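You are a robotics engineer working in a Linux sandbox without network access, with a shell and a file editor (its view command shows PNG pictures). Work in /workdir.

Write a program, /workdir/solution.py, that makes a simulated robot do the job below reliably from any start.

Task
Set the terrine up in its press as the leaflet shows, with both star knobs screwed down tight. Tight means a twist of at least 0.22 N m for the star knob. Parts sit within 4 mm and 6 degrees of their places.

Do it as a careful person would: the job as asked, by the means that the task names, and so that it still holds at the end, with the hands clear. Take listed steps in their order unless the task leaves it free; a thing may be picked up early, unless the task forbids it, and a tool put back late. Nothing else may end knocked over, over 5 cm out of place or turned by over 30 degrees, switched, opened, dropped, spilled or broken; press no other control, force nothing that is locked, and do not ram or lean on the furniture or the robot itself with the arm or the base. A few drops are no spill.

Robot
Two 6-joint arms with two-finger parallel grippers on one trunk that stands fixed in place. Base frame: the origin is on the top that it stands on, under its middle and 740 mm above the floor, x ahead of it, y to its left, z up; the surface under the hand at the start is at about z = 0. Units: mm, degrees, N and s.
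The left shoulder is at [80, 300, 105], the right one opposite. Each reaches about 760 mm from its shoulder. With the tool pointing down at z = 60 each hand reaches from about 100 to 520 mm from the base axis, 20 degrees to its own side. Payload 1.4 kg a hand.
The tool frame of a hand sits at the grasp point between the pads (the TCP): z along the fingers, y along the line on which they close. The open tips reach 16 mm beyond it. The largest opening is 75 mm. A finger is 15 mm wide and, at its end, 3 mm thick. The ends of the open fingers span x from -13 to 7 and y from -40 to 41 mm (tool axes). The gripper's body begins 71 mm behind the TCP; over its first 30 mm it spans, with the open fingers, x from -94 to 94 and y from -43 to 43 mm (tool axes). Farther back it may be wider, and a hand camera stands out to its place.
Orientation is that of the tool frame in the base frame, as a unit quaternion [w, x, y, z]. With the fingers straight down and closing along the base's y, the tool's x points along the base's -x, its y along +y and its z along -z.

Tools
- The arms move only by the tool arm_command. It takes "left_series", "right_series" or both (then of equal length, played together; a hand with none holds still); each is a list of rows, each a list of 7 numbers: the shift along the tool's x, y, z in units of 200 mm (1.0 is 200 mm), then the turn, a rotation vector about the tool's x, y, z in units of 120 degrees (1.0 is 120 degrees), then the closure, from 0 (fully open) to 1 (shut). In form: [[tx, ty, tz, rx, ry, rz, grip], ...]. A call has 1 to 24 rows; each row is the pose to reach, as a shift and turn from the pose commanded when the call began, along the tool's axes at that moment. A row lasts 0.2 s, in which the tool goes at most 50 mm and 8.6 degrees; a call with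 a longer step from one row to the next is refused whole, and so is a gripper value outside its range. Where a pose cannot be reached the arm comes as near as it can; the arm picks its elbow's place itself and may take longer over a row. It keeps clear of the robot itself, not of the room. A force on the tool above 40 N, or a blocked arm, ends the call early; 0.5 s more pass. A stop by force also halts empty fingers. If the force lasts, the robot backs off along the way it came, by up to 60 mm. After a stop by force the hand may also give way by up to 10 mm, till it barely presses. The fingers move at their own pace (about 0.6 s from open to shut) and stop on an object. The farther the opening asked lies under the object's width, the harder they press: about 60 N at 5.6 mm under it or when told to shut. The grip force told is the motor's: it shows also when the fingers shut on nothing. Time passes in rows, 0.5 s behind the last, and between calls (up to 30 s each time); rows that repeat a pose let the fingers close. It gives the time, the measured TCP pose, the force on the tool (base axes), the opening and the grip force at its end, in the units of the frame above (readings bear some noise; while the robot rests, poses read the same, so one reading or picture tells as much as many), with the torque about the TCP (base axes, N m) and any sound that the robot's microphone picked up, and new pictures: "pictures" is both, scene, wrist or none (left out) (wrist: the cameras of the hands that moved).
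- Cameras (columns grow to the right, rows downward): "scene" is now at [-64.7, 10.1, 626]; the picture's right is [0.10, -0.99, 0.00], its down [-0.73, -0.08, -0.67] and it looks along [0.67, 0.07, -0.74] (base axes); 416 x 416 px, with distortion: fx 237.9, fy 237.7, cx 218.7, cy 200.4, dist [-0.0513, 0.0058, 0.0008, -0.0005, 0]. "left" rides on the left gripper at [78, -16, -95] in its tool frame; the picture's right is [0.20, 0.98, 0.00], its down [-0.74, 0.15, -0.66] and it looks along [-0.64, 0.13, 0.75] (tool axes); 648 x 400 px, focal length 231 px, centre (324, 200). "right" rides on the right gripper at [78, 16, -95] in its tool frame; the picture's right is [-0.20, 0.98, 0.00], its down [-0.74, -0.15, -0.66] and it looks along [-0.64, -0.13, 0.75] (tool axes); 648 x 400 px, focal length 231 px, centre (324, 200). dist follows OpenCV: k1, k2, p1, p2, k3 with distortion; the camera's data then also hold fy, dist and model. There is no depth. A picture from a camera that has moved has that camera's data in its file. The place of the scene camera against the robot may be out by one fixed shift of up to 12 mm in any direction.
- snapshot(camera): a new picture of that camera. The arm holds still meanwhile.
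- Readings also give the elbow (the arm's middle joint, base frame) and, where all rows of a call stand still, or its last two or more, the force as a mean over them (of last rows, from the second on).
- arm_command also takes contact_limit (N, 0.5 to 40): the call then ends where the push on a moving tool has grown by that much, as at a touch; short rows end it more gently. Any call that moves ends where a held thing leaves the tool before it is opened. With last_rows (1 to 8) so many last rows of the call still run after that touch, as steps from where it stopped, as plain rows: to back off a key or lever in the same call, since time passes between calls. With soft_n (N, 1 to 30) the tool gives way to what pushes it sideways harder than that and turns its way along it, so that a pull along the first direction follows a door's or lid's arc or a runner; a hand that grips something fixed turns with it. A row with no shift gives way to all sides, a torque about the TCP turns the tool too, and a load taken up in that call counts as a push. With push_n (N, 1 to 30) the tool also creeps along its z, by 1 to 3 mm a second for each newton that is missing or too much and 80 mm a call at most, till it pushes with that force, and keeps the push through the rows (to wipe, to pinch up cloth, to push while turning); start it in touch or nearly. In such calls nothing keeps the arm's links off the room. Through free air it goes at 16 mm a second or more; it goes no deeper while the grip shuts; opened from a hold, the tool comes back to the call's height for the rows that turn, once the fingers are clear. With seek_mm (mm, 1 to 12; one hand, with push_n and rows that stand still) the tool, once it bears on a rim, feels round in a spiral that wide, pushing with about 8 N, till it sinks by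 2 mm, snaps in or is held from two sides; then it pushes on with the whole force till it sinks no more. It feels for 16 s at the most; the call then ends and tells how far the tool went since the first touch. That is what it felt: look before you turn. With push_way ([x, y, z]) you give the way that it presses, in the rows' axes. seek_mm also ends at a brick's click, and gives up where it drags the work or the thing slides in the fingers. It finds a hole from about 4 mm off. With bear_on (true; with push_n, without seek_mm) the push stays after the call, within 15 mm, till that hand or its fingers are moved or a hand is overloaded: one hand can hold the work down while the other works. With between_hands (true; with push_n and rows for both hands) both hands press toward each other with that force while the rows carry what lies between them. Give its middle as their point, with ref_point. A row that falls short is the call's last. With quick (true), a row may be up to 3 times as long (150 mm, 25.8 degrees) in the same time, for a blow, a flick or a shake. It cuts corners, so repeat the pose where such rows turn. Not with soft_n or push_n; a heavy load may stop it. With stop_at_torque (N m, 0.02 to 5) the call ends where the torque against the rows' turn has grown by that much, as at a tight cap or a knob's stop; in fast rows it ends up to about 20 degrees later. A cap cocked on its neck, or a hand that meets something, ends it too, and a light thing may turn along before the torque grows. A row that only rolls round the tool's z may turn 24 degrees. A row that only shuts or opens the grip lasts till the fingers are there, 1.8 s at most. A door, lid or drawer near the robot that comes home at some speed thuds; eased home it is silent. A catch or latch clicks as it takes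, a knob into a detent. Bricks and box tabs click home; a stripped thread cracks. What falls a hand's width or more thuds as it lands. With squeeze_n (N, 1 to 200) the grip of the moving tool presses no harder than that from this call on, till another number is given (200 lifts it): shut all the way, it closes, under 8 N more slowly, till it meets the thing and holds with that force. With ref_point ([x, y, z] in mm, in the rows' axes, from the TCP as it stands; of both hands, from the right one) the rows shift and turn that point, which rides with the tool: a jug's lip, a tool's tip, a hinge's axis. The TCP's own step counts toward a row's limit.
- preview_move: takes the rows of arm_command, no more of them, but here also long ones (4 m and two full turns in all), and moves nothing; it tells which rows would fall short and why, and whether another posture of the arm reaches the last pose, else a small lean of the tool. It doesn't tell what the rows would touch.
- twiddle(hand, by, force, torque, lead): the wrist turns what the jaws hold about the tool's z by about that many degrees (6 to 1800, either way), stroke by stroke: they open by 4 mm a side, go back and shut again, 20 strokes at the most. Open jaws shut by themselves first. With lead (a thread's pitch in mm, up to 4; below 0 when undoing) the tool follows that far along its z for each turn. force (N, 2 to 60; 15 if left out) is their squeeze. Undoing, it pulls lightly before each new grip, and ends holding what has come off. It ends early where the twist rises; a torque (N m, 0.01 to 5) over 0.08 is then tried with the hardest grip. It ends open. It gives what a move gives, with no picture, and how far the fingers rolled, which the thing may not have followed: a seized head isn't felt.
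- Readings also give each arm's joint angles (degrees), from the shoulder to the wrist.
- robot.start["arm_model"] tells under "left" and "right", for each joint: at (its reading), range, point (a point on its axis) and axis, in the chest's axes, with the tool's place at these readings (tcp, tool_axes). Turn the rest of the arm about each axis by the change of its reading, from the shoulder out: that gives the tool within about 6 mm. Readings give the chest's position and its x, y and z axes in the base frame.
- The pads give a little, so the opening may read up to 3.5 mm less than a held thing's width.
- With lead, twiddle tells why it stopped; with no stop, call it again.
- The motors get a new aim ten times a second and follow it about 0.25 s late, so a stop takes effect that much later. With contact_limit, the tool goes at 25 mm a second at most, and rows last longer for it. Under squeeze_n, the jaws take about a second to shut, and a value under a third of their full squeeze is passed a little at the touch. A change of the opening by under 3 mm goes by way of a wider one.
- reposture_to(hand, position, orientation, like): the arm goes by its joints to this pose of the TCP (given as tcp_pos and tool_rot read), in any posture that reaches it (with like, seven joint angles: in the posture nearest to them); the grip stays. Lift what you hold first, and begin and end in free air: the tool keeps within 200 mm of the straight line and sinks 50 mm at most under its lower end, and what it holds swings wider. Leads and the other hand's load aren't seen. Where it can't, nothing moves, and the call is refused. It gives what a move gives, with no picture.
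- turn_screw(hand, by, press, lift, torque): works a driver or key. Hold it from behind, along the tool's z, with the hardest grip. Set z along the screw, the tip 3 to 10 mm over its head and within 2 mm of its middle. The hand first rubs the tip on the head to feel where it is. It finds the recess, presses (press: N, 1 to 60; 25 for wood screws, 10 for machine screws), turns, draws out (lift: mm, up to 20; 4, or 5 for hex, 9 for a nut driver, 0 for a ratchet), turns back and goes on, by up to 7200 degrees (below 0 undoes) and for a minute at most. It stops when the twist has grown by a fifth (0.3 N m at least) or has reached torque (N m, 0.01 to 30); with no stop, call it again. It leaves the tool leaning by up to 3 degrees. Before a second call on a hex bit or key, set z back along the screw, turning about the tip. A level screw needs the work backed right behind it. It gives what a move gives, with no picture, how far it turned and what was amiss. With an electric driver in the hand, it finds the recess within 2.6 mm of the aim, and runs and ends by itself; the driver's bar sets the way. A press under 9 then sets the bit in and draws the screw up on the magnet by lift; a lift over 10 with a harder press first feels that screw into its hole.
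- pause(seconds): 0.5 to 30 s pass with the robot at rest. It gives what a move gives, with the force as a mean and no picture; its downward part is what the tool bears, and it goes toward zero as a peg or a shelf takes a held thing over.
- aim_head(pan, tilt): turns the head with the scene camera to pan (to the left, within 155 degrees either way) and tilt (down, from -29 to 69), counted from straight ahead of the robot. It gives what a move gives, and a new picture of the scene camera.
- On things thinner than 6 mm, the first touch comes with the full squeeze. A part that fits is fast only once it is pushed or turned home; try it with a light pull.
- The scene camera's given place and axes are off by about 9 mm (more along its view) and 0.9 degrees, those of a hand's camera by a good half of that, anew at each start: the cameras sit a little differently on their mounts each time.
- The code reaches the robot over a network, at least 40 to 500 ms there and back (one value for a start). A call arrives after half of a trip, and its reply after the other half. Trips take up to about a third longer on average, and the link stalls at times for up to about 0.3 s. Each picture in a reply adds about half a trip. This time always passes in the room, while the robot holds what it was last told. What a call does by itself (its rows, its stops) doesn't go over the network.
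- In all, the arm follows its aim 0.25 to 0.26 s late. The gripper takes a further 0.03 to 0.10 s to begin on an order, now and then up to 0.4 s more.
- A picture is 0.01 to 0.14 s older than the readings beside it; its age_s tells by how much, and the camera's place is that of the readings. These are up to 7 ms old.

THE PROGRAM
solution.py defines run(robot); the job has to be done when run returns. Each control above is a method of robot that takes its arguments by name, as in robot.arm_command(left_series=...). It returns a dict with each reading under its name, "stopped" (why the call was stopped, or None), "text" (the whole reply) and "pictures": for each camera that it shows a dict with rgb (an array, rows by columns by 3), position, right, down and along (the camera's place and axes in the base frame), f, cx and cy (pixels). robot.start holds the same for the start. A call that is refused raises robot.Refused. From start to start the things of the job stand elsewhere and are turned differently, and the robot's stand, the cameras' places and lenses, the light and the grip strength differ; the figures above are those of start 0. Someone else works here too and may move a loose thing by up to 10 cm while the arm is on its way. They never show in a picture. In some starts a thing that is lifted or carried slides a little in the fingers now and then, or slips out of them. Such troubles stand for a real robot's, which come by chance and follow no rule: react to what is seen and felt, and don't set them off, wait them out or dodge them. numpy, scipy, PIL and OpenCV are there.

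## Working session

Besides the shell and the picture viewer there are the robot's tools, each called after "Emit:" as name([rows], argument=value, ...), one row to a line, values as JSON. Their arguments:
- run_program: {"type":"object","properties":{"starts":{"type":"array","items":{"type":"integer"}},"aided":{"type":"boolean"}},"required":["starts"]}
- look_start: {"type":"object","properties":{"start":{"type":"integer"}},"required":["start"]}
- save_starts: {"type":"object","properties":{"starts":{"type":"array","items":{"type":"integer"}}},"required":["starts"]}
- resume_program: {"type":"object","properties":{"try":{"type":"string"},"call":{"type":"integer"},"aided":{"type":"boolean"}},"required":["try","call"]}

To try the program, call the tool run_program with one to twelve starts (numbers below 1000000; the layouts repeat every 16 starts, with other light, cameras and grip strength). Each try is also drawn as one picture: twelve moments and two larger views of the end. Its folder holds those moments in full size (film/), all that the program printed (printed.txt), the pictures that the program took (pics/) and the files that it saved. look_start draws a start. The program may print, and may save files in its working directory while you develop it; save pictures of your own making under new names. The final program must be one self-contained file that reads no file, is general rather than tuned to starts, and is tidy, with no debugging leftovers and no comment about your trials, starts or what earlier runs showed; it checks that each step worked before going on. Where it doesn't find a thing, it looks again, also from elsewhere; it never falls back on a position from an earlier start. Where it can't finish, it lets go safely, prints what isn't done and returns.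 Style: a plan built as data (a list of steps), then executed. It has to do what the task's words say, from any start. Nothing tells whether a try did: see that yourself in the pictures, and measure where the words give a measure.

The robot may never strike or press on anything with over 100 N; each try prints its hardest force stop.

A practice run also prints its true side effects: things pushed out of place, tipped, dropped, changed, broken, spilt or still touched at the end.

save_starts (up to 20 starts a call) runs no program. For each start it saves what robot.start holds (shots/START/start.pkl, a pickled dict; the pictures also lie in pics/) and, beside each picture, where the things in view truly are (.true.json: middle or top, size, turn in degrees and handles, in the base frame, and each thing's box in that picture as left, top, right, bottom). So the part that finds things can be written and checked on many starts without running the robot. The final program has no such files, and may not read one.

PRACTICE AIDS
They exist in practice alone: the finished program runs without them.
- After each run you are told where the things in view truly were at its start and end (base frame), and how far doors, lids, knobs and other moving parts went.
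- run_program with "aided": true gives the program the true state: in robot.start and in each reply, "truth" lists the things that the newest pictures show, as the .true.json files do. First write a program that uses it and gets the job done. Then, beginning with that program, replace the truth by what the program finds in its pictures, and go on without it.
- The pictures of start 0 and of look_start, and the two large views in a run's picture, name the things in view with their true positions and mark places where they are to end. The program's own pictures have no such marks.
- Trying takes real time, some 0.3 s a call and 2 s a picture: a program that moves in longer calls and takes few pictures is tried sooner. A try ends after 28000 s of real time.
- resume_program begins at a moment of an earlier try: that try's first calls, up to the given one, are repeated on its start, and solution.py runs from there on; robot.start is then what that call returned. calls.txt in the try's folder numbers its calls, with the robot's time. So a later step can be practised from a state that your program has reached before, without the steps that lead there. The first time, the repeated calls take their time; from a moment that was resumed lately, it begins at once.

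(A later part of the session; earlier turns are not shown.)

Emit:
run_program(starts=[72,73,74,75,76,77,78,79,80,83,86,87], aided=true)

```text
start 72: the program crashed; ended at 1354 s after 604 calls; force stops 0; side effects: tp knob1 is still touched; picture: runs/021_start72/film.png
truly, at the start (base frame, mm): terrine press middle [403.0, 102.0, 67.0], turned 163.0 degrees; drip tray middle [264.0, 340.0, 10.0], turned 165.0 degrees; terrine mould middle [579.0, 355.0, 30.0], turned 167.0 degrees; pressing plate middle [465.0, -287.0, 18.0], turned -95.0 degrees; bridge bar middle [203.0, -53.0, 6.0], turned -95.0 degrees; pusher block middle [380.0, -125.0, 20.0], turned 6.0 degrees; pusher block middle [382.0, -226.0, 20.0], turned 88.0 degrees; star knob middle [173.0, -238.0, 12.0], turned 75.0 degrees; star knob middle [597.0, -257.0, 12.0], turned 16.0 degrees; tart shell middle [357.0, -387.0, 12.0], turned 124.0 degrees; salmon cone middle [463.0, -418.0, 49.0], turned 90.0 degrees; tart shell middle [277.0, -387.0, 12.0], turned 90.0 degrees; pastry tray middle [317.0, -427.0, 6.0], turned -90.0 degrees; salmon cone middle [463.0, -482.0, 49.0], turned 90.0 degrees; tart shell middle [357.0, -467.0, 12.0], turned 141.0 degrees; cone stand middle [495.0, -450.0, 15.0], turned -90.0 degrees
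truly, at the end (base frame, mm): terrine press middle [403.0, 102.0, 67.0], turned 163.0 degrees; drip tray middle [403.0, 102.0, 21.0], turned 163.0 degrees; terrine mould middle [402.0, 103.0, 45.0], turned 162.0 degrees; pressing plate middle [402.0, 101.0, 78.0], turned -17.0 degrees; bridge bar middle [403.0, 101.0, 116.0], turned -17.0 degrees; pusher block middle [357.0, 116.0, 90.0], turned 2.0 degrees; pusher block middle [448.0, 87.0, 90.0], turned 40.0 degrees; star knob middle [291.0, 137.0, 134.0], turned 163.0 degrees; star knob middle [451.0, -145.0, 37.0], turned 73.0 degrees; tart shell middle [357.0, -387.0, 12.0], turned 124.0 degrees; salmon cone middle [463.0, -418.0, 49.0], turned 90.0 degrees; avocado cone middle [527.0, -418.0, 49.0], turned 90.0 degrees; terrine press leaflet middle [682.0, 38.0, 133.0], turned -90.0 degrees; tart shell middle [277.0, -387.0, 12.0], turned 90.0 degrees; cone stand middle [495.0, -450.0, 15.0], turned -90.0 degrees; pastry tray middle [317.0, -427.0, 6.0], turned -90.0 degrees
 where it was thought to be.
[604] real 2372 cpu 138
Traceback (most recent call last):
  File "solution.py", line 1989, in run
    NOW['job'] = job = Job(Spy(robot)); job.run()
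                                        ~~~~~~~^^
  File "solution.py", line 1914, in run
    if not self.carry_out(step):
           ~~~~~~~~~~~~~~^^^^^^
  File "solution.py", line 1886, in carry_out
    self.done[step] = getattr(self, step.action)(step)
                      ~~~~~~~~~~~~~~~~~~~~~~~~~~^^^^^^
  File "solution.py", line 1807, in fasten
    arm = self.fetch(step)
  File "solution.py", line 1746, in fetch
    self.take(thing, choice)
    ~~~~~~~~~^^^^^^^^^^^^^^^
  File "solution.py", line 1691, in take
    self.withdraw(arm, 25)
    ~~~~~~~~~~~~~^^^^^^^^^
  File "solution.py", line 1659, in withdraw
    return arm.glide(goal, 6 if arm.load else 8)
           ~~~~~~~~~^^^^^^^^^^^^^^^^^^^^^^^^^^^^
  File "solution.py", line 913, in glide
    self.trace(self.place() @ twist(np.outer(np.arange(1, count + 1) / count, way)), pace * 2, steady)
    ~~~~~~~~~~^^^^^^^^^^^^^^^^^^^^^^^^^^^^^^^^^^^^^^^^^^^^^^^^^^^^^^^^^^^^^^^^^^^^^^^^^^^^^^^^^^^^^^^^
  File "solution.py", line 907, in trace
    self.follow(path, pace, steady, **options)
    ~~~~~~~~~~~^^^^^^^^^^^^^^^^^^^^^^^^^^^^^^^
  File "solution.py", line 900, in follow
    self.command(aims[1:-1] + easing, **options)
    ~~~~~~~~~~~~^^^^^^^^^^^^^^^^^^^^^^^^^^^^^^^^
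  File "solution.py", line 1957, in cmd
    if d and s.load is d.thing and 'travel' not in who: say('      mv', '.'.join(who), untwist(d.offset()), 'F', f, 'w', s.width)
                                                                                               ~~~~~~~~^^
  File "solution.py", line 1455, in offset
    return inv(self.goal()) @ self.thing.place() @ inv(self.way)
               ~~~~~~~~~^^
  File "solution.py", line 1713, in <lambda>
    thing, descent = arm.load, Descent(self.planner, arm, lambda: upright(spot, arm.overhang()), 0)
                                                                                ~~~~~~~~~~~~^^
  File "solution.py", line 939, in overhang
    return max(0, -put(inv(self.load.pose), FINGER_TIP)[:, 2].min())
                           ^^^^^^^^^^^^^^
AttributeError: 'NoneType' object has no attribute 'pose'

start 73: the program ran to its end; ended at 1229 s after 415 calls; force stops 0; side effects: none; picture: runs/021_start73/film.png
truly, at the start (base frame, mm): terrine press middle [313.0, 117.0, 67.0], turned -88.0 degrees; drip tray middle [232.0, 411.0, 10.0], turned -1.0 degrees; terrine mould middle [421.0, 465.0, 30.0], turned 97.0 degrees; pressing plate middle [398.0, -177.0, 18.0], turned -91.0 degrees; bridge bar middle [127.0, 98.0, 6.0], turned -67.0 degrees; pusher block middle [336.0, -85.0, 20.0], turned 135.0 degrees; pusher block middle [153.0, -232.0, 20.0], turned 118.0 degrees; star knob middle [74.0, -89.0, 12.0], turned 32.0 degrees; star knob middle [258.0, -140.0, 12.0], turned 58.0 degrees; avocado cone middle [427.0, -368.0, 49.0], turned 90.0 degrees; salmon cone middle [363.0, -368.0, 49.0], turned 90.0 degrees; cone stand middle [395.0, -400.0, 15.0], turned -90.0 degrees; avocado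 cone middle [427.0, -432.0, 49.0], turned 90.0 degrees; salmon cone middle [363.0, -432.0, 49.0], turned 90.0 degrees; tart shell middle [257.0, -337.0, 12.0], turned 124.0 degrees; tart shell middle [257.0, -417.0, 12.0], turned 141.0 degrees
truly, at the end (base frame, mm): terrine press middle [313.0, 117.0, 67.0], turned -88.0 degrees; drip tray middle [313.0, 116.0, 21.0], turned -89.0 degrees; terrine mould middle [312.0, 116.0, 45.0], turned -89.0 degrees; pressing plate middle [312.0, 117.0, 78.0], turned -89.0 degrees; bridge bar middle [312.0, 117.0, 116.0], turned -88.0 degrees; pusher block middle [310.0, 165.0, 90.0], turned 152.0 degrees; pusher block middle [312.0, 70.0, 90.0], turned 180.0 degrees; star knob middle [309.0, 235.0, 134.0], turned 160.0 degrees; star knob middle [317.0, -1.0, 134.0], turned 28.0 degrees; tart shell middle [177.0, -417.0, 12.0], turned 107.0 degrees; tart shell middle [177.0, -337.0, 12.0], turned 90.0 degrees
[21] To place the tray: the tray is not where it was thought to be.
[156] To place the block: the right arm stopped: out of reach.
[415] The terrine is in its press and both knobs are tight.
[415] real 2285 cpu 78

start 74: the program crashed; ended at 212 s after 91 calls; force stops 0; side effects: tp mould is still touched; picture: runs/021_start74/film.png
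truly, at the start (base frame, mm): terrine press middle [295.0, -148.0, 67.0], turned -162.0 degrees; drip tray middle [384.0, 273.0, 10.0], turned -101.0 degrees; terrine mould middle [504.0, 262.0, 30.0], turned -99.0 degrees; pressing plate middle [510.0, -348.0, 18.0], turned -84.0 degrees; bridge bar middle [258.0, 196.0, 6.0], turned -91.0 degrees; pusher block middle [499.0, -124.0, 20.0], turned 0.0 degrees; pusher block middle [350.0, -300.0, 20.0], turned 78.0 degrees; star knob middle [296.0, -328.0, 12.0], turned 100.0 degrees; star knob middle [433.0, 60.0, 12.0], turned 167.0 degrees; tart shell middle [357.0, -487.0, 12.0], turned 124.0 degrees; salmon cone middle [463.0, -518.0, 49.0], turned 90.0 degrees; tart shell middle [277.0, -487.0, 12.0], turned 90.0 degrees; avocado cone middle [527.0, -518.0, 49.0], turned 90.0 degrees; pastry tray middle [317.0, -527.0, 6.0], turned -90.0 degrees; cone stand middle [495.0, -550.0, 15.0], turned -90.0 degrees; tart shell middle [357.0, -567.0, 12.0], turned 141.0 degrees
truly, at the end (base frame, mm): terrine press middle [295.0, -148.0, 67.0], turned -162.0 degrees; drip tray middle [294.0, -149.0, 21.0], turned 18.0 degrees; terrine mould middle [298.0, 2.0, 50.0], turned -150.0 degrees; pressing plate middle [510.0, -348.0, 18.0], turned -84.0 degrees; bridge bar middle [258.0, 196.0, 6.0], turned -91.0 degrees; pusher block middle [499.0, -124.0, 20.0], turned 0.0 degrees; pusher block middle [350.0, -300.0, 20.0], turned 78.0 degrees; star knob middle [296.0, -328.0, 12.0], turned 100.0 degrees; terrine press leaflet middle [670.0, 5.0, 133.0], turned -86.0 degrees
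[91] real 374 cpu 29
Traceback (most recent call last):
  File "solution.py", line 1989, in run
    NOW['job'] = job = Job(Spy(robot)); job.run()
                                        ~~~~~~~^^
  File "solution.py", line 1914, in run
    if not self.carry_out(step):
           ~~~~~~~~~~~~~~^^^^^^
  File "solution.py", line 1886, in carry_out
    self.done[step] = getattr(self, step.action)(step)
                      ~~~~~~~~~~~~~~~~~~~~~~~~~~^^^^^^
  File "solution.py", line 1792, in place
    arm = self.fetch(step)
  File "solution.py", line 1746, in fetch
    self.take(thing, choice)
    ~~~~~~~~~^^^^^^^^^^^^^^^
  File "solution.py", line 1691, in take
    self.withdraw(arm, 25)
    ~~~~~~~~~~~~~^^^^^^^^^
  File "solution.py", line 1659, in withdraw
    return arm.glide(goal, 6 if arm.load else 8)
           ~~~~~~~~~^^^^^^^^^^^^^^^^^^^^^^^^^^^^
  File "solution.py", line 913, in glide
    self.trace(self.place() @ twist(np.outer(np.arange(1, count + 1) / count, way)), pace * 2, steady)
    ~~~~~~~~~~^^^^^^^^^^^^^^^^^^^^^^^^^^^^^^^^^^^^^^^^^^^^^^^^^^^^^^^^^^^^^^^^^^^^^^^^^^^^^^^^^^^^^^^^
  File "solution.py", line 907, in trace
    self.follow(path, pace, steady, **options)
    ~~~~~~~~~~~^^^^^^^^^^^^^^^^^^^^^^^^^^^^^^^
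  File "solution.py", line 900, in follow
    self.command(aims[1:-1] + easing, **options)
    ~~~~~~~~~~~~^^^^^^^^^^^^^^^^^^^^^^^^^^^^^^^^
  File "solution.py", line 1957, in cmd
    if d and s.load is d.thing and 'travel' not in who: say('      mv', '.'.join(who), untwist(d.offset()), 'F', f, 'w', s.width)
                                                                                               ~~~~~~~~^^
  File "solution.py", line 1455, in offset
    return inv(self.goal()) @ self.thing.place() @ inv(self.way)
               ~~~~~~~~~^^
  File "solution.py", line 1713, in <lambda>
    thing, descent = arm.load, Descent(self.planner, arm, lambda: upright(spot, arm.overhang()), 0)
                                                                                ~~~~~~~~~~~~^^
  File "solution.py", line 939, in overhang
    return max(0, -put(inv(self.load.pose), FINGER_TIP)[:, 2].min())
                           ^^^^^^^^^^^^^^
AttributeError: 'NoneType' object has no attribute 'pose'

start 75: the program ran to its end; ended at 1275 s after 453 calls; force stops 0; side effects: none; picture: runs/021_start75/film.png
truly, at the start (base frame, mm): terrine press middle [322.0, -58.0, 67.0], turned -90.0 degrees; drip tray middle [326.0, 310.0, 10.0], turned -73.0 degrees; terrine mould middle [557.0, 285.0, 30.0], turned -93.0 degrees; pressing plate middle [442.0, -367.0, 18.0], turned -78.0 degrees; bridge bar middle [162.0, 43.0, 6.0], turned 92.0 degrees; pusher block middle [339.0, -258.0, 20.0], turned -24.0 degrees; pusher block middle [459.0, -76.0, 20.0], turned 101.0 degrees; star knob middle [465.0, -134.0, 12.0], turned 119.0 degrees; star knob middle [357.0, -359.0, 12.0], turned -98.0 degrees; salmon cone middle [413.0, -518.0, 49.0], turned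 90.0 degrees; tart shell middle [307.0, -487.0, 12.0], turned 124.0 degrees; avocado cone middle [477.0, -518.0, 49.0], turned 90.0 degrees; cone stand middle [445.0, -550.0, 15.0], turned -90.0 degrees; pastry tray middle [267.0, -527.0, 6.0], turned -90.0 degrees; salmon cone middle [413.0, -582.0, 49.0], turned 90.0 degrees; avocado cone middle [477.0, -582.0, 49.0], turned 90.0 degrees
truly, at the end (base frame, mm): terrine press middle [319.0, -58.0, 67.0], turned -90.0 degrees; drip tray middle [320.0, -59.0, 21.0], turned -90.0 degrees; terrine mould middle [320.0, -59.0, 45.0], turned -90.0 degrees; pressing plate middle [319.0, -59.0, 78.0], turned 90.0 degrees; bridge bar middle [320.0, -57.0, 116.0], turned 90.0 degrees; pusher block middle [318.0, -107.0, 90.0], turned 21.0 degrees; pusher block middle [319.0, -11.0, 90.0], turned 84.0 degrees; star knob middle [320.0, 60.0, 134.0], turned 163.0 degrees; star knob middle [319.0, -176.0, 134.0], turned -7.0 degrees; tart shell middle [227.0, -487.0, 12.0], turned 90.0 degrees; tart shell middle [227.0, -567.0, 12.0], turned 107.0 degrees
[168] To place the bar: the right arm stopped: stopped in row 12 (right hand): the held thing left the tool; the commanded pose is now t
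[188] To place the bar: the right arm stopped: stopped in row 9 (right hand): the held thing left the tool; the commanded pose is now th
[342] To fasten the knob: the right arm stopped: stopped in row 11 (right hand): the held thing left the tool; the commanded pose is now
[453] The terrine is in its press and both knobs are tight.
[453] real 2211 cpu 87

start 76: the program ran to its end; ended at 1154 s after 396 calls; force stops 0; side effects: none; picture: runs/021_start76/film.png
truly, at the start (base frame, mm): terrine press middle [404.0, 83.0, 67.0], turned -92.0 degrees; drip tray middle [228.0, 351.0, 10.0], turned 132.0 degrees; terrine mould middle [531.0, 273.0, 30.0], turned 93.0 degrees; pressing plate middle [492.0, -226.0, 18.0], turned 95.0 degrees; bridge bar middle [294.0, 86.0, 6.0], turned -87.0 degrees; pusher block middle [427.0, -137.0, 20.0], turned 171.0 degrees; pusher block middle [231.0, -92.0, 20.0], turned -70.0 degrees; star knob middle [157.0, 109.0, 12.0], turned 148.0 degrees; star knob middle [201.0, -200.0, 12.0], turned -172.0 degrees; tart shell middle [357.0, -387.0, 12.0], turned 124.0 degrees; salmon cone middle [463.0, -418.0, 49.0], turned 90.0 degrees; tart shell middle [277.0, -387.0, 12.0], turned 90.0 degrees; pastry tray middle [317.0, -427.0, 6.0], turned -90.0 degrees; salmon cone middle [463.0, -482.0, 49.0], turned 90.0 degrees; tart shell middle [357.0, -467.0, 12.0], turned 141.0 degrees; cone stand middle [495.0, -450.0, 15.0], turned -90.0 degrees
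truly, at the end (base frame, mm): terrine press middle [404.0, 83.0, 67.0], turned -92.0 degrees; drip tray middle [405.0, 82.0, 21.0], turned 88.0 degrees; terrine mould middle [404.0, 81.0, 45.0], turned -93.0 degrees; pressing plate middle [403.0, 81.0, 78.0], turned 87.0 degrees; bridge bar middle [405.0, 82.0, 116.0], turned 88.0 degrees; pusher block middle [400.0, 33.0, 90.0], turned -176.0 degrees; pusher block middle [405.0, 129.0, 90.0], turned -28.0 degrees; star knob middle [400.0, -35.0, 134.0], turned 46.0 degrees; star knob middle [409.0, 201.0, 134.0], turned -90.0 degrees
[22] To place the tray: the tray is not where it was thought to be.
[396] The terrine is in its press and both knobs are tight.
[396] real 2137 cpu 76

start 77: the program crashed; ended at 210 s after 82 calls; force stops 0; side effects: tp mould is still touched; picture: runs/021_start77/film.png
truly, at the start (base frame, mm): terrine press middle [383.0, -185.0, 67.0], turned -99.0 degrees; drip tray middle [210.0, 97.0, 10.0], turned 139.0 degrees; terrine mould middle [563.0, 175.0, 30.0], turned -87.0 degrees; pressing plate middle [468.0, -436.0, 18.0], turned 173.0 degrees; bridge bar middle [254.0, -149.0, 6.0], turned -88.0 degrees; pusher block middle [502.0, -331.0, 20.0], turned -109.0 degrees; pusher block middle [491.0, -165.0, 20.0], turned 14.0 degrees; star knob middle [157.0, -109.0, 12.0], turned -172.0 degrees; star knob middle [278.0, -438.0, 12.0], turned 72.0 degrees; pump spout middle [405.0, 552.0, 36.0], turned -90.0 degrees; terrine press leaflet middle [680.0, -147.0, 133.0], turned -91.0 degrees; tart shell middle [357.0, -587.0, 12.0], turned 124.0 degrees; tart shell middle [277.0, -587.0, 12.0], turned 90.0 degrees; salmon cone middle [463.0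, -618.0, 49.0], turned 90.0 degrees; drying block middle [405.0, 630.0, 10.0], turned -90.0 degrees; avocado cone middle [527.0, -618.0, 49.0], turned 90.0 degrees
truly, at the end (base frame, mm): terrine press middle [383.0, -185.0, 67.0], turned -99.0 degrees; drip tray middle [382.0, -184.0, 21.0], turned 82.0 degrees; terrine mould middle [237.0, 66.0, 50.0], turned -135.0 degrees; pressing plate middle [468.0, -436.0, 18.0], turned 173.0 degrees; bridge bar middle [254.0, -149.0, 6.0], turned -88.0 degrees; pusher block middle [502.0, -331.0, 20.0], turned -109.0 degrees; star knob middle [157.0, -109.0, 12.0], turned -172.0 degrees; star knob middle [278.0, -438.0, 12.0], turned 72.0 degrees
[82] real 365 cpu 38
Traceback (most recent call last):
  File "solution.py", line 1989, in run
    NOW['job'] = job = Job(Spy(robot)); job.run()
                                        ~~~~~~~^^
  File "solution.py", line 1914, in run
    if not self.carry_out(step):
           ~~~~~~~~~~~~~~^^^^^^
  File "solution.py", line 1886, in carry_out
    self.done[step] = getattr(self, step.action)(step)
                      ~~~~~~~~~~~~~~~~~~~~~~~~~~^^^^^^
  File "solution.py", line 1792, in place
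    arm = self.fetch(step)
  File "solution.py", line 1746, in fetch
    self.take(thing, choice)
    ~~~~~~~~~^^^^^^^^^^^^^^^
  File "solution.py", line 1691, in take
    self.withdraw(arm, 25)
    ~~~~~~~~~~~~~^^^^^^^^^
  File "solution.py", line 1659, in withdraw
    return arm.glide(goal, 6 if arm.load else 8)
           ~~~~~~~~~^^^^^^^^^^^^^^^^^^^^^^^^^^^^
  File "solution.py", line 913, in glide
    self.trace(self.place() @ twist(np.outer(np.arange(1, count + 1) / count, way)), pace * 2, steady)
    ~~~~~~~~~~^^^^^^^^^^^^^^^^^^^^^^^^^^^^^^^^^^^^^^^^^^^^^^^^^^^^^^^^^^^^^^^^^^^^^^^^^^^^^^^^^^^^^^^^
  File "solution.py", line 907, in trace
    self.follow(path, pace, steady, **options)
    ~~~~~~~~~~~^^^^^^^^^^^^^^^^^^^^^^^^^^^^^^^
  File "solution.py", line 900, in follow
    self.command(aims[1:-1] + easing, **options)
    ~~~~~~~~~~~~^^^^^^^^^^^^^^^^^^^^^^^^^^^^^^^^
  File "solution.py", line 1957, in cmd
    if d and s.load is d.thing and 'travel' not in who: say('      mv', '.'.join(who), untwist(d.offset()), 'F', f, 'w', s.width)
                                                                                               ~~~~~~~~^^
  File "solution.py", line 1455, in offset
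    return inv(self.goal()) @ self.thing.place() @ inv(self.way)
               ~~~~~~~~~^^
  File "solution.py", line 1713, in <lambda>
    thing, descent = arm.load, Descent(self.planner, arm, lambda: upright(spot, arm.overhang()), 0)
                                                                                ~~~~~~~~~~~~^^
  File "solution.py", line 939, in overhang
    return max(0, -put(inv(self.load.pose), FINGER_TIP)[:, 2].min())
                           ^^^^^^^^^^^^^^
AttributeError: 'NoneType' object has no attribute 'pose'

start 78: the program ran to its end; ended at 1283 s after 478 calls; force stops 0; side effects: none; picture: runs/021_start78/film.png
truly, at the start (base frame, mm): terrine press middle [313.0, 103.0, 67.0], turned -3.0 degrees; drip tray middle [235.0, 288.0, 10.0], turned 43.0 degrees; terrine mould middle [491.0, 343.0, 30.0], turned 61.0 degrees; pressing plate middle [375.0, -86.0, 18.0], turned -6.0 degrees; bridge bar middle [167.0, -191.0, 6.0], turned -92.0 degrees; pusher block middle [394.0, -177.0, 20.0], turned -48.0 degrees; pusher block middle [225.0, -134.0, 20.0], turned 114.0 degrees; star knob middle [237.0, -235.0, 12.0], turned 145.0 degrees; star knob middle [437.0, -301.0, 12.0], turned 97.0 degrees; salmon cone middle [413.0, -468.0, 49.0], turned 90.0 degrees; avocado cone middle [477.0, -468.0, 49.0], turned 90.0 degrees; tart shell middle [307.0, -437.0, 12.0], turned 124.0 degrees; cone stand middle [445.0, -500.0, 15.0], turned -90.0 degrees; salmon cone middle [413.0, -532.0, 49.0], turned 90.0 degrees; pastry tray middle [267.0, -477.0, 6.0], turned -90.0 degrees; avocado cone middle [477.0, -532.0, 49.0], turned 90.0 degrees
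truly, at the end (base frame, mm): terrine press middle [313.0, 103.0, 67.0], turned -3.0 degrees; drip tray middle [313.0, 103.0, 21.0], turned -3.0 degrees; terrine mould middle [312.0, 104.0, 45.0], turned -3.0 degrees; pressing plate middle [311.0, 104.0, 78.0], turned -4.0 degrees; bridge bar middle [314.0, 103.0, 116.0], turned -3.0 degrees; pusher block middle [359.0, 100.0, 90.0], turned -51.0 degrees; pusher block middle [262.0, 108.0, 90.0], turned 141.0 degrees; star knob middle [431.0, 97.0, 134.0], turned -141.0 degrees; star knob middle [196.0, 110.0, 134.0], turned 112.0 degrees; tart shell middle [227.0, -517.0, 12.0], turned 107.0 degrees; tart shell middle [227.0, -437.0, 12.0], turned 90.0 degrees
[65] To place the plate: the plate is not where it was thought to be.
[94] To place the plate: the plate is not seen to sit well.
[434] To fasten the knob: the knob is not where it was thought to be.
[478] The terrine is in its press and both knobs are tight.
[478] real 2443 cpu 102

start 79: the program crashed; ended at 202 s after 80 calls; force stops 0; side effects: tp mould is still touched; picture: runs/021_start79/film.png
truly, at the start (base frame, mm): terrine press middle [390.0, -157.0, 67.0], turned -89.0 degrees; drip tray middle [406.0, 124.0, 10.0], turned -86.0 degrees; terrine mould middle [556.0, 178.0, 30.0], turned -75.0 degrees; pressing plate middle [518.0, -260.0, 18.0], turned 76.0 degrees; bridge bar middle [184.0, 27.0, 6.0], turned -60.0 degrees; pusher block middle [405.0, -408.0, 20.0], turned -39.0 degrees; pusher block middle [256.0, -246.0, 20.0], turned -133.0 degrees; star knob middle [227.0, -149.0, 12.0], turned 33.0 degrees; pump spout middle [405.0, 552.0, 36.0], turned -90.0 degrees; terrine press leaflet middle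 [683.0, -168.0, 133.0], turned -89.0 degrees; tart shell middle [357.0, -587.0, 12.0], turned 124.0 degrees; tart shell middle [277.0, -587.0, 12.0], turned 90.0 degrees; salmon cone middle [463.0, -618.0, 49.0], turned 90.0 degrees; drying block middle [405.0, 630.0, 10.0], turned -90.0 degrees; avocado cone middle [527.0, -618.0, 49.0], turned 90.0 degrees; pastry tray middle [317.0, -627.0, 6.0], turned -90.0 degrees
truly, at the end (base frame, mm): terrine press middle [390.0, -157.0, 67.0], turned -89.0 degrees; drip tray middle [391.0, -156.0, 21.0], turned -89.0 degrees; terrine mould middle [293.0, 64.0, 49.0], turned -28.0 degrees; pressing plate middle [518.0, -260.0, 18.0], turned 76.0 degrees; bridge bar middle [184.0, 27.0, 6.0], turned -60.0 degrees; pusher block middle [405.0, -408.0, 20.0], turned -39.0 degrees; pusher block middle [256.0, -246.0, 20.0], turned -133.0 degrees; star knob middle [227.0, -149.0, 12.0], turned 33.0 degrees; star knob middle [192.0, -384.0, 12.0], turned -9.0 degrees; terrine press leaflet middle [683.0, -168.0, 133.0], turned -89.0 degrees
[80] real 364 cpu 39
Traceback (most recent call last):
  File "solution.py", line 1989, in run
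    NOW['job'] = job = Job(Spy(robot)); job.run()
                                        ~~~~~~~^^
  File "solution.py", line 1914, in run
    if not self.carry_out(step):
           ~~~~~~~~~~~~~~^^^^^^
  File "solution.py", line 1886, in carry_out
    self.done[step] = getattr(self, step.action)(step)
                      ~~~~~~~~~~~~~~~~~~~~~~~~~~^^^^^^
  File "solution.py", line 1792, in place
    arm = self.fetch(step)
  File "solution.py", line 1746, in fetch
    self.take(thing, choice)
    ~~~~~~~~~^^^^^^^^^^^^^^^
  File "solution.py", line 1691, in take
    self.withdraw(arm, 25)
    ~~~~~~~~~~~~~^^^^^^^^^
  File "solution.py", line 1659, in withdraw
    return arm.glide(goal, 6 if arm.load else 8)
           ~~~~~~~~~^^^^^^^^^^^^^^^^^^^^^^^^^^^^
  File "solution.py", line 913, in glide
    self.trace(self.place() @ twist(np.outer(np.arange(1, count + 1) / count, way)), pace * 2, steady)
    ~~~~~~~~~~^^^^^^^^^^^^^^^^^^^^^^^^^^^^^^^^^^^^^^^^^^^^^^^^^^^^^^^^^^^^^^^^^^^^^^^^^^^^^^^^^^^^^^^^
  File "solution.py", line 907, in trace
    self.follow(path, pace, steady, **options)
    ~~~~~~~~~~~^^^^^^^^^^^^^^^^^^^^^^^^^^^^^^^
  File "solution.py", line 900, in follow
    self.command(aims[1:-1] + easing, **options)
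    ~~~~~~~~~~~~^^^^^^^^^^^^^^^^^^^^^^^^^^^^^^^^
  File "solution.py", line 1957, in cmd
    if d and s.load is d.thing and 'travel' not in who: say('      mv', '.'.join(who), untwist(d.offset()), 'F', f, 'w', s.width)
                                                                                               ~~~~~~~~^^
  File "solution.py", line 1455, in offset
    return inv(self.goal()) @ self.thing.place() @ inv(self.way)
               ~~~~~~~~~^^
  File "solution.py", line 1713, in <lambda>
    thing, descent = arm.load, Descent(self.planner, arm, lambda: upright(spot, arm.overhang()), 0)
                                                                                ~~~~~~~~~~~~^^
  File "solution.py", line 939, in overhang
    return max(0, -put(inv(self.load.pose), FINGER_TIP)[:, 2].min())
                           ^^^^^^^^^^^^^^
AttributeError: 'NoneType' object has no attribute 'pose'

start 80: the program ran to its end; ended at 1382 s after 430 calls; force stops 0; side effects: none; picture: runs/021_start80/film.png
truly, at the start (base frame, mm): terrine press middle [380.0, 17.0, 67.0], turned -2.0 degrees; drip tray middle [287.0, 258.0, 10.0], turned 164.0 degrees; terrine mould middle [557.0, 241.0, 30.0], turned -169.0 degrees; pressing plate middle [565.0, -399.0, 18.0], turned 59.0 degrees; bridge bar middle [553.0, -83.0, 6.0], turned -92.0 degrees; pusher block middle [465.0, -233.0, 20.0], turned -140.0 degrees; pusher block middle [399.0, -230.0, 20.0], turned 143.0 degrees; star knob middle [405.0, -93.0, 12.0], turned -155.0 degrees; star knob middle [290.0, -199.0, 12.0], turned -136.0 degrees; tart shell middle [357.0, -487.0, 12.0], turned 124.0 degrees; salmon cone middle [463.0, -518.0, 49.0], turned 90.0 degrees; tart shell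 middle [277.0, -487.0, 12.0], turned 90.0 degrees; avocado cone middle [527.0, -518.0, 49.0], turned 90.0 degrees; pastry tray middle [317.0, -527.0, 6.0], turned -90.0 degrees; cone stand middle [495.0, -550.0, 15.0], turned -90.0 degrees; tart shell middle [357.0, -567.0, 12.0], turned 141.0 degrees
truly, at the end (base frame, mm): terrine press middle [380.0, 17.0, 67.0], turned -2.0 degrees; drip tray middle [380.0, 17.0, 21.0], turned 178.0 degrees; terrine mould middle [379.0, 17.0, 45.0], turned 178.0 degrees; pressing plate middle [380.0, 17.0, 78.0], turned 178.0 degrees; bridge bar middle [380.0, 17.0, 116.0], turned 178.0 degrees; star knob middle [262.0, 21.0, 134.0], turned 178.0 degrees; star knob middle [498.0, 13.0, 134.0], turned -70.0 degrees
[261] To fasten the knob: the right arm stopped: out of reach.
[430] The terrine is in its press and both knobs are tight.
[430] real 2511 cpu 69

start 83: the program crashed; ended at 271 s after 118 calls; force stops 0; side effects: tp plate is still touched; picture: runs/021_start83/film.png
truly, at the start (base frame, mm): terrine press middle [490.0, 87.0, 67.0], turned 92.0 degrees; drip tray middle [277.0, 238.0, 10.0], turned 16.0 degrees; terrine mould middle [570.0, 393.0, 30.0], turned 38.0 degrees; pressing plate middle [534.0, -308.0, 18.0], turned -35.0 degrees; bridge bar middle [342.0, 8.0, 6.0], turned 88.0 degrees; pusher block middle [353.0, -265.0, 20.0], turned -168.0 degrees; pusher block middle [265.0, 5.0, 20.0], turned 16.0 degrees; star knob middle [218.0, -110.0, 12.0], turned 35.0 degrees; star knob middle [270.0, -205.0, 12.0], turned 23.0 degrees; tart shell middle [357.0, -387.0, 12.0], turned 124.0 degrees; salmon cone middle [463.0, -418.0, 49.0], turned 90.0 degrees;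 tart shell middle [277.0, -387.0, 12.0], turned 90.0 degrees; pastry tray middle [317.0, -427.0, 6.0], turned -90.0 degrees; salmon cone middle [463.0, -482.0, 49.0], turned 90.0 degrees; tart shell middle [357.0, -467.0, 12.0], turned 141.0 degrees; cone stand middle [495.0, -450.0, 15.0], turned -90.0 degrees
truly, at the end (base frame, mm): terrine press middle [490.0, 87.0, 67.0], turned 92.0 degrees; drip tray middle [491.0, 86.0, 21.0], turned -87.0 degrees; terrine mould middle [491.0, 88.0, 45.0], turned -87.0 degrees; pressing plate middle [237.0, 58.0, 41.0], turned 29.0 degrees; bridge bar middle [342.0, 8.0, 6.0], turned 88.0 degrees; pusher block middle [353.0, -265.0, 20.0], turned -168.0 degrees; pusher block middle [265.0, 5.0, 20.0], turned 16.0 degrees; star knob middle [218.0, -110.0, 12.0], turned 35.0 degrees; star knob middle [270.0, -205.0, 12.0], turned 23.0 degrees; terrine press leaflet middle [670.0, 38.0, 133.0], turned -89.0 degrees; tart shell middle [277.0, -387.0, 12.0], turned 90.0 degrees
[118] real 486 cpu 44
Traceback (most recent call last):
  File "solution.py", line 1989, in run
    NOW['job'] = job = Job(Spy(robot)); job.run()
                                        ~~~~~~~^^
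  File "solution.py", line 1914, in run
    if not self.carry_out(step):
           ~~~~~~~~~~~~~~^^^^^^
  File "solution.py", line 1886, in carry_out
    self.done[step] = getattr(self, step.action)(step)
                      ~~~~~~~~~~~~~~~~~~~~~~~~~~^^^^^^
  File "solution.py", line 1792, in place
    arm = self.fetch(step)
  File "solution.py", line 1746, in fetch
    self.take(thing, choice)
    ~~~~~~~~~^^^^^^^^^^^^^^^
  File "solution.py", line 1691, in take
    self.withdraw(arm, 25)
    ~~~~~~~~~~~~~^^^^^^^^^
  File "solution.py", line 1659, in withdraw
    return arm.glide(goal, 6 if arm.load else 8)
           ~~~~~~~~~^^^^^^^^^^^^^^^^^^^^^^^^^^^^
  File "solution.py", line 913, in glide
    self.trace(self.place() @ twist(np.outer(np.arange(1, count + 1) / count, way)), pace * 2, steady)
    ~~~~~~~~~~^^^^^^^^^^^^^^^^^^^^^^^^^^^^^^^^^^^^^^^^^^^^^^^^^^^^^^^^^^^^^^^^^^^^^^^^^^^^^^^^^^^^^^^^
  File "solution.py", line 907, in trace
    self.follow(path, pace, steady, **options)
    ~~~~~~~~~~~^^^^^^^^^^^^^^^^^^^^^^^^^^^^^^^
  File "solution.py", line 900, in follow
    self.command(aims[1:-1] + easing, **options)
    ~~~~~~~~~~~~^^^^^^^^^^^^^^^^^^^^^^^^^^^^^^^^
  File "solution.py", line 1957, in cmd
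    if d and s.load is d.thing and 'travel' not in who: say('      mv', '.'.join(who), untwist(d.offset()), 'F', f, 'w', s.width)
                                                                                               ~~~~~~~~^^
  File "solution.py", line 1455, in offset
    return inv(self.goal()) @ self.thing.place() @ inv(self.way)
               ~~~~~~~~~^^
  File "solution.py", line 1713, in <lambda>
    thing, descent = arm.load, Descent(self.planner, arm, lambda: upright(spot, arm.overhang()), 0)
                                                                                ~~~~~~~~~~~~^^
  File "solution.py", line 939, in overhang
    return max(0, -put(inv(self.load.pose), FINGER_TIP)[:, 2].min())
                           ^^^^^^^^^^^^^^
AttributeError: 'NoneType' object has no attribute 'pose'

start 86: the program ran to its end; ended at 1236 s after 429 calls; force stops 0; side effects: none; picture: runs/021_start86/film.png
truly, at the start (base frame, mm): terrine press middle [352.0, 148.0, 67.0], turned -106.0 degrees; drip tray middle [195.0, 441.0, 10.0], turned 96.0 degrees; terrine mould middle [577.0, 431.0, 30.0], turned -157.0 degrees; pressing plate middle [463.0, -209.0, 18.0], turned 125.0 degrees; bridge bar middle [205.0, 126.0, 6.0], turned -95.0 degrees; pusher block middle [77.0, -23.0, 20.0], turned -50.0 degrees; pusher block middle [367.0, -55.0, 20.0], turned 45.0 degrees; star knob middle [116.0, 113.0, 12.0], turned 179.0 degrees; star knob middle [343.0, -186.0, 12.0], turned 11.0 degrees; salmon cone middle [413.0, -368.0, 49.0], turned 90.0 degrees; avocado cone middle [477.0, -368.0, 49.0], turned 90.0 degrees; tart shell middle [307.0, -337.0, 12.0], turned 124.0 degrees; salmon cone middle [413.0, -432.0, 49.0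], turned 90.0 degrees; cone stand middle [445.0, -400.0, 15.0], turned -90.0 degrees; avocado cone middle [477.0, -432.0, 49.0], turned 90.0 degrees; tart shell middle [307.0, -417.0, 12.0], turned 141.0 degrees
truly, at the end (base frame, mm): terrine press middle [352.0, 148.0, 67.0], turned -106.0 degrees; drip tray middle [352.0, 148.0, 21.0], turned -106.0 degrees; terrine mould middle [351.0, 148.0, 45.0], turned 74.0 degrees; pressing plate middle [351.0, 148.0, 78.0], turned -106.0 degrees; bridge bar middle [353.0, 148.0, 116.0], turned -106.0 degrees; pusher block middle [364.0, 195.0, 90.0], turned 174.0 degrees; pusher block middle [338.0, 101.0, 90.0], turned 58.0 degrees; star knob middle [320.0, 35.0, 134.0], turned -80.0 degrees; star knob middle [385.0, 262.0, 134.0], turned 26.0 degrees; tart shell middle [227.0, -417.0, 12.0], turned 107.0 degrees; tart shell middle [227.0, -337.0, 12.0], turned 90.0 degrees
[88] To place the plate: the plate is not where it was thought to be.
[399] To fasten the knob: the left arm stopped: stopped in row 13 (left hand): the held thing left the tool; the commanded pose is now t
[429] The terrine is in its press and both knobs are tight.
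[429] real 2162 cpu 77

start 87: the program ran to its end; ended at 1178 s after 426 calls; force stops 0; side effects: none; picture: runs/021_start87/film.png
truly, at the start (base frame, mm): terrine press middle [458.0, 21.0, 67.0], turned 90.0 degrees; drip tray middle [305.0, 319.0, 10.0], turned 152.0 degrees; terrine mould middle [494.0, 326.0, 30.0], turned -64.0 degrees; pressing plate middle [449.0, -224.0, 18.0], turned -76.0 degrees; bridge bar middle [264.0, 11.0, 6.0], turned 90.0 degrees; pusher block middle [345.0, 3.0, 20.0], turned -41.0 degrees; pusher block middle [290.0, -263.0, 20.0], turned 35.0 degrees; star knob middle [345.0, 82.0, 12.0], turned -4.0 degrees; star knob middle [184.0, -98.0, 12.0], turned -113.0 degrees; tart shell middle [357.0, -387.0, 12.0], turned 124.0 degrees; salmon cone middle [463.0, -418.0, 49.0], turned 90.0 degrees; tart shell middle [277.0, -387.0, 12.0], turned 90.0 degrees; pastry tray middle [317.0, -427.0, 6.0], turned -90.0 degrees; salmon cone middle [463.0, -482.0, 49.0], turned 90.0 degrees; tart shell middle [357.0, -467.0, 12.0], turned 141.0 degrees; cone stand middle [495.0, -450.0, 15.0], turned -90.0 degrees
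truly, at the end (base frame, mm): terrine press middle [458.0, 21.0, 67.0], turned 90.0 degrees; drip tray middle [458.0, 19.0, 21.0], turned 90.0 degrees; terrine mould middle [457.0, 19.0, 45.0], turned -90.0 degrees; pressing plate middle [457.0, 21.0, 78.0], turned -89.0 degrees; bridge bar middle [458.0, 21.0, 116.0], turned 90.0 degrees; pusher block middle [457.0, 70.0, 90.0], turned -41.0 degrees; pusher block middle [457.0, -27.0, 90.0], turned 126.0 degrees; star knob middle [457.0, 139.0, 134.0], turned 56.0 degrees; star knob middle [458.0, -97.0, 134.0], turned 175.0 degrees
[426] The terrine is in its press and both knobs are tight.
[426] real 2075 cpu 72
```

```bash
cd /workdir; ls; cat mk.sh; wc -l src/*; ls runs | tail -30; cat src/z_dev.py
```

```text
__pycache__
dev
mk.sh
old
pics
py
runs
shots
solution.py
src
start0
v
#!/bin/bash
# mk.sh [extra files]: development build
cd /workdir/src; cat [a-i]_*.py z_dev.py "$@" > ../solution.py; cat [a-i]_*.py > ../dev/core.py; python3 -m py_compile ../solution.py
   177 src/a_geometry.py
   190 src/b_parts.py
   194 src/c_vision.py
   154 src/d_belief.py
   256 src/e_arm.py
   111 src/f_room.py
   173 src/g_planner.py
   155 src/h_survey.py
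   512 src/i_job.py
    69 src/z_dev.py
  1991 total
018_start55
018_start56
018_start57
018_start58
018_start59
019_start0
020_start60
020_start61
020_start62
020_start63
020_start64
020_start65
020_start66
020_start67
020_start68
020_start69
020_start70
020_start71
021_start72
021_start73
021_start74
021_start75
021_start76
021_start77
021_start78
021_start79
021_start80
021_start83
021_start86
021_start87


import pickle, time, traceback, sys
np.set_printoptions(precision=1, suppress=True, linewidth=250)
LOG, CALLS, NOW = [], [0], {}
NAMES = {'terrine press': 'press', 'drip tray': 'tray', 'terrine mould': 'mould', 'pressing plate': 'plate', 'bridge bar': 'bar', 'pusher block': 'block', 'star knob': 'knob'}
OUT = open('say.txt', 'w')
_print = print
def say(*a): _print('[%d]' % CALLS[0], *[round(float(x), 2) if isinstance(x, float) else x for x in a], file=OUT, flush=True)
def print(*a): say('PRINT', *a); _print('[%d]' % CALLS[0], *[str(x)[:130] for x in a])
class Spy:
    def __init__(s, r): s.r = r; s.start = r.start; s.Refused = r.Refused; s.truth = r.start.get('truth')
    def __getattr__(s, n):
        def f(**k):
            if CALLS[0] > 950: raise SystemExit('too long')
            o = getattr(s.r, n)(**k); CALLS[0] += 1
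            if o.get('pictures'): s.truth = o.get('truth')
            odd = [l for l in o['text'].split('\n') if l and not l.startswith(('left_', 'right_', 'chest', 'head', 'time', 'left joints allow', 'right joints allow'))]
            if o.get('stopped') or (odd and n == 'arm_command'): say('   REPLY:', o.get('stopped'), odd)
            return o
        return f
def wrap(cls, name, after):
    old = getattr(cls, name)
    def new(s, *a, **k):
        t0 = time.process_time(); r = old(s, *a, **k); after(s, r, time.process_time() - t0, *a, **k); return r
    setattr(cls, name, new)
_cmd = Arm.command
def cmd(s, aims, **k):
    q0, a0 = s.q, s.aim
    try: _cmd(s, aims, **k)
    finally:
        who = [f.name for f in traceback.extract_stack(limit=7)[:-1] if f.name not in ('new', 'follow', 'trace')][-3:]
        f, tq, d = s.reply[s.name + '_wrist_force'], s.reply[s.name + '_wrist_torque'], NOW.get('descent')
        LOG.append(dict(kind='move', n=CALLS[0], h=s.name, who=who, q0=q0, a0=a0, aims=np.array(aims), q=s.q, sag=s.bend, load=s.load and (s.load.kind, s.load.pose), w=s.width, f=f, tq=tq, err=s.errors.copy()))
        if d and s.load is d.thing and 'travel' not in who: say('      mv', '.'.join(who), untwist(d.offset()), 'F', f, 'w', s.width)
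        elif 'tighten' in who: say('      mv', '.'.join(who), s.place()[:3, 3], 'yaw %.1f' % yaw_of(s.place() @ turn(Z, 90)), 'F', f, 'T', tq, 'w', s.width, s.reply[s.name + '_gripper_force'])
Arm.command = cmd
wrap(Descent, '__init__', lambda s, *a: NOW.update(descent=s))
wrap(Descent, 'step_aside', lambda s, *a: say('   ASIDE', untwist(s.aside)))
wrap(Job, 'sits_well', lambda s, r, t, th, step: say('   SEAT', th.kind, r, th.pose[:3, 3], 'yaw %.1f tilt %.1f' % (yaw_of(th.pose), tilt_of(th.pose))))
def chosen(s, c, t, th, *a): say('CHOOSE', th.kind, c.cost, c.arm and (c.arm.name, c.grip[:4], untwist(inv(DOWN) @ c.reach)[3:]), '%.1fs' % t)
wrap(Planner, 'choose', chosen); wrap(Planner, 'turning', chosen)
wrap(Planner, 'relay', lambda s, r, t, *a: say('RELAY', r[0], r[1] is not None and (r[1][:2, 3], round(yaw_of(r[1]))), '%.1fs' % t))
FITS = []
wrap(Sighting, 'fit', lambda s, f, t: FITS.append((s, f)))
_obs = Belief.observe
def obs(s, eye, picture, thing, others=(), *a, **k):
    t0 = time.process_time(); FITS.clear(); r = _obs(s, eye, picture, thing, others, *a, **k); S, f = FITS[0]
    tr = [t for t in (eye.robot.truth or []) if NAMES.get(t['name']) == thing.kind]; p = thing.place(); c = put(p, np.array([[0, 0, getattr(thing.shape, 'height', 0) / 2]]))[0]
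    t = min(tr, key=lambda t: norm(c - t['centre']), default=None)
    say('   obs', getattr(eye, 'name', 'head'), thing.kind + '*' * thing.held, {True: 'OK', False: 'FAIL', None: 'none'}[r], f and ('s%.2f l%d' % (f.support, f.length)), f and f.offset, *[('alone' if thing.riders and S_.shape is thing.shape else 'wide') + ' s%.2f' % g.support + (' %s' % g.offset if g.support > f.support + 0.1 or thing.riders and S_.shape is thing.shape else '') for S_, g in FITS[1:] if g],
        'at', c, *(['err', c - t['centre'], 'yaw %.1f' % ((yaw_of(p) - t['yaw'] + 180 / getattr(thing.part, 'turns', 2)) % (360 / getattr(thing.part, 'turns', 2)) - 180 / getattr(thing.part, 'turns', 2)), 'tilt', t['tilt']] if t else []))
    if thing.kind != 'fingers': LOG.append(dict(kind='obs', n=CALLS[0], h=getattr(eye, 'name', 'head'), thing=thing.kind, held=thing.held, data=picture.data, wood=eye.wood, covered=np.packbits(picture.covered), seen=S.seen, spread=S.spread, others=[(o.kind, S.seen @ inv(p) @ o.place()) for o in others], riders=[(o.kind, o.pose) for o in thing.riders], fit=f and tuple(f), ok=bool(r), truth=eye.robot.truth, w=getattr(eye, 'width', 0), place=p, err=eye.errors.copy(), camera=eye.camera(picture)))
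    return r
Belief.observe = obs
wrap(Head, 'snap', lambda s, p, t, *a: LOG.append(dict(kind='scene', n=CALLS[0], data=p.data, wood=s.wood, truth=s.robot.truth, q=[arm.q for arm in NOW['job'].arms], aim=a)))
_adopt = Finder.adopt
def adopt(s, thing, finds, least):
    finds = sorted(finds, key=lambda f: -f.merit); r = _adopt(s, thing, finds, least)
    say('ADOPT', thing.kind, least, r and (thing.place()[:3, 3], round(yaw_of(thing.place())), round(tilt_of(thing.place()))), *['%.2f%s' % (f.merit, f.pose[:3, 3].round().astype(int)) for f in finds[:5]])
    return r
Finder.adopt = adopt
wrap(Arm, 'snap', lambda s, p, t: LOG.append(dict(kind='wrist', n=CALLS[0], h=s.name, data=p.data, wood=s.wood, covered=np.packbits(p.covered), camera=s.camera(p))))
def run(robot):
    t0 = time.time()
    try:
        NOW['job'] = job = Job(Spy(robot)); job.run()
    finally:
        print('real %.0f cpu %.0f' % (time.time() - t0, time.process_time())); pickle.dump(LOG, open('log.pkl', 'wb'))
```

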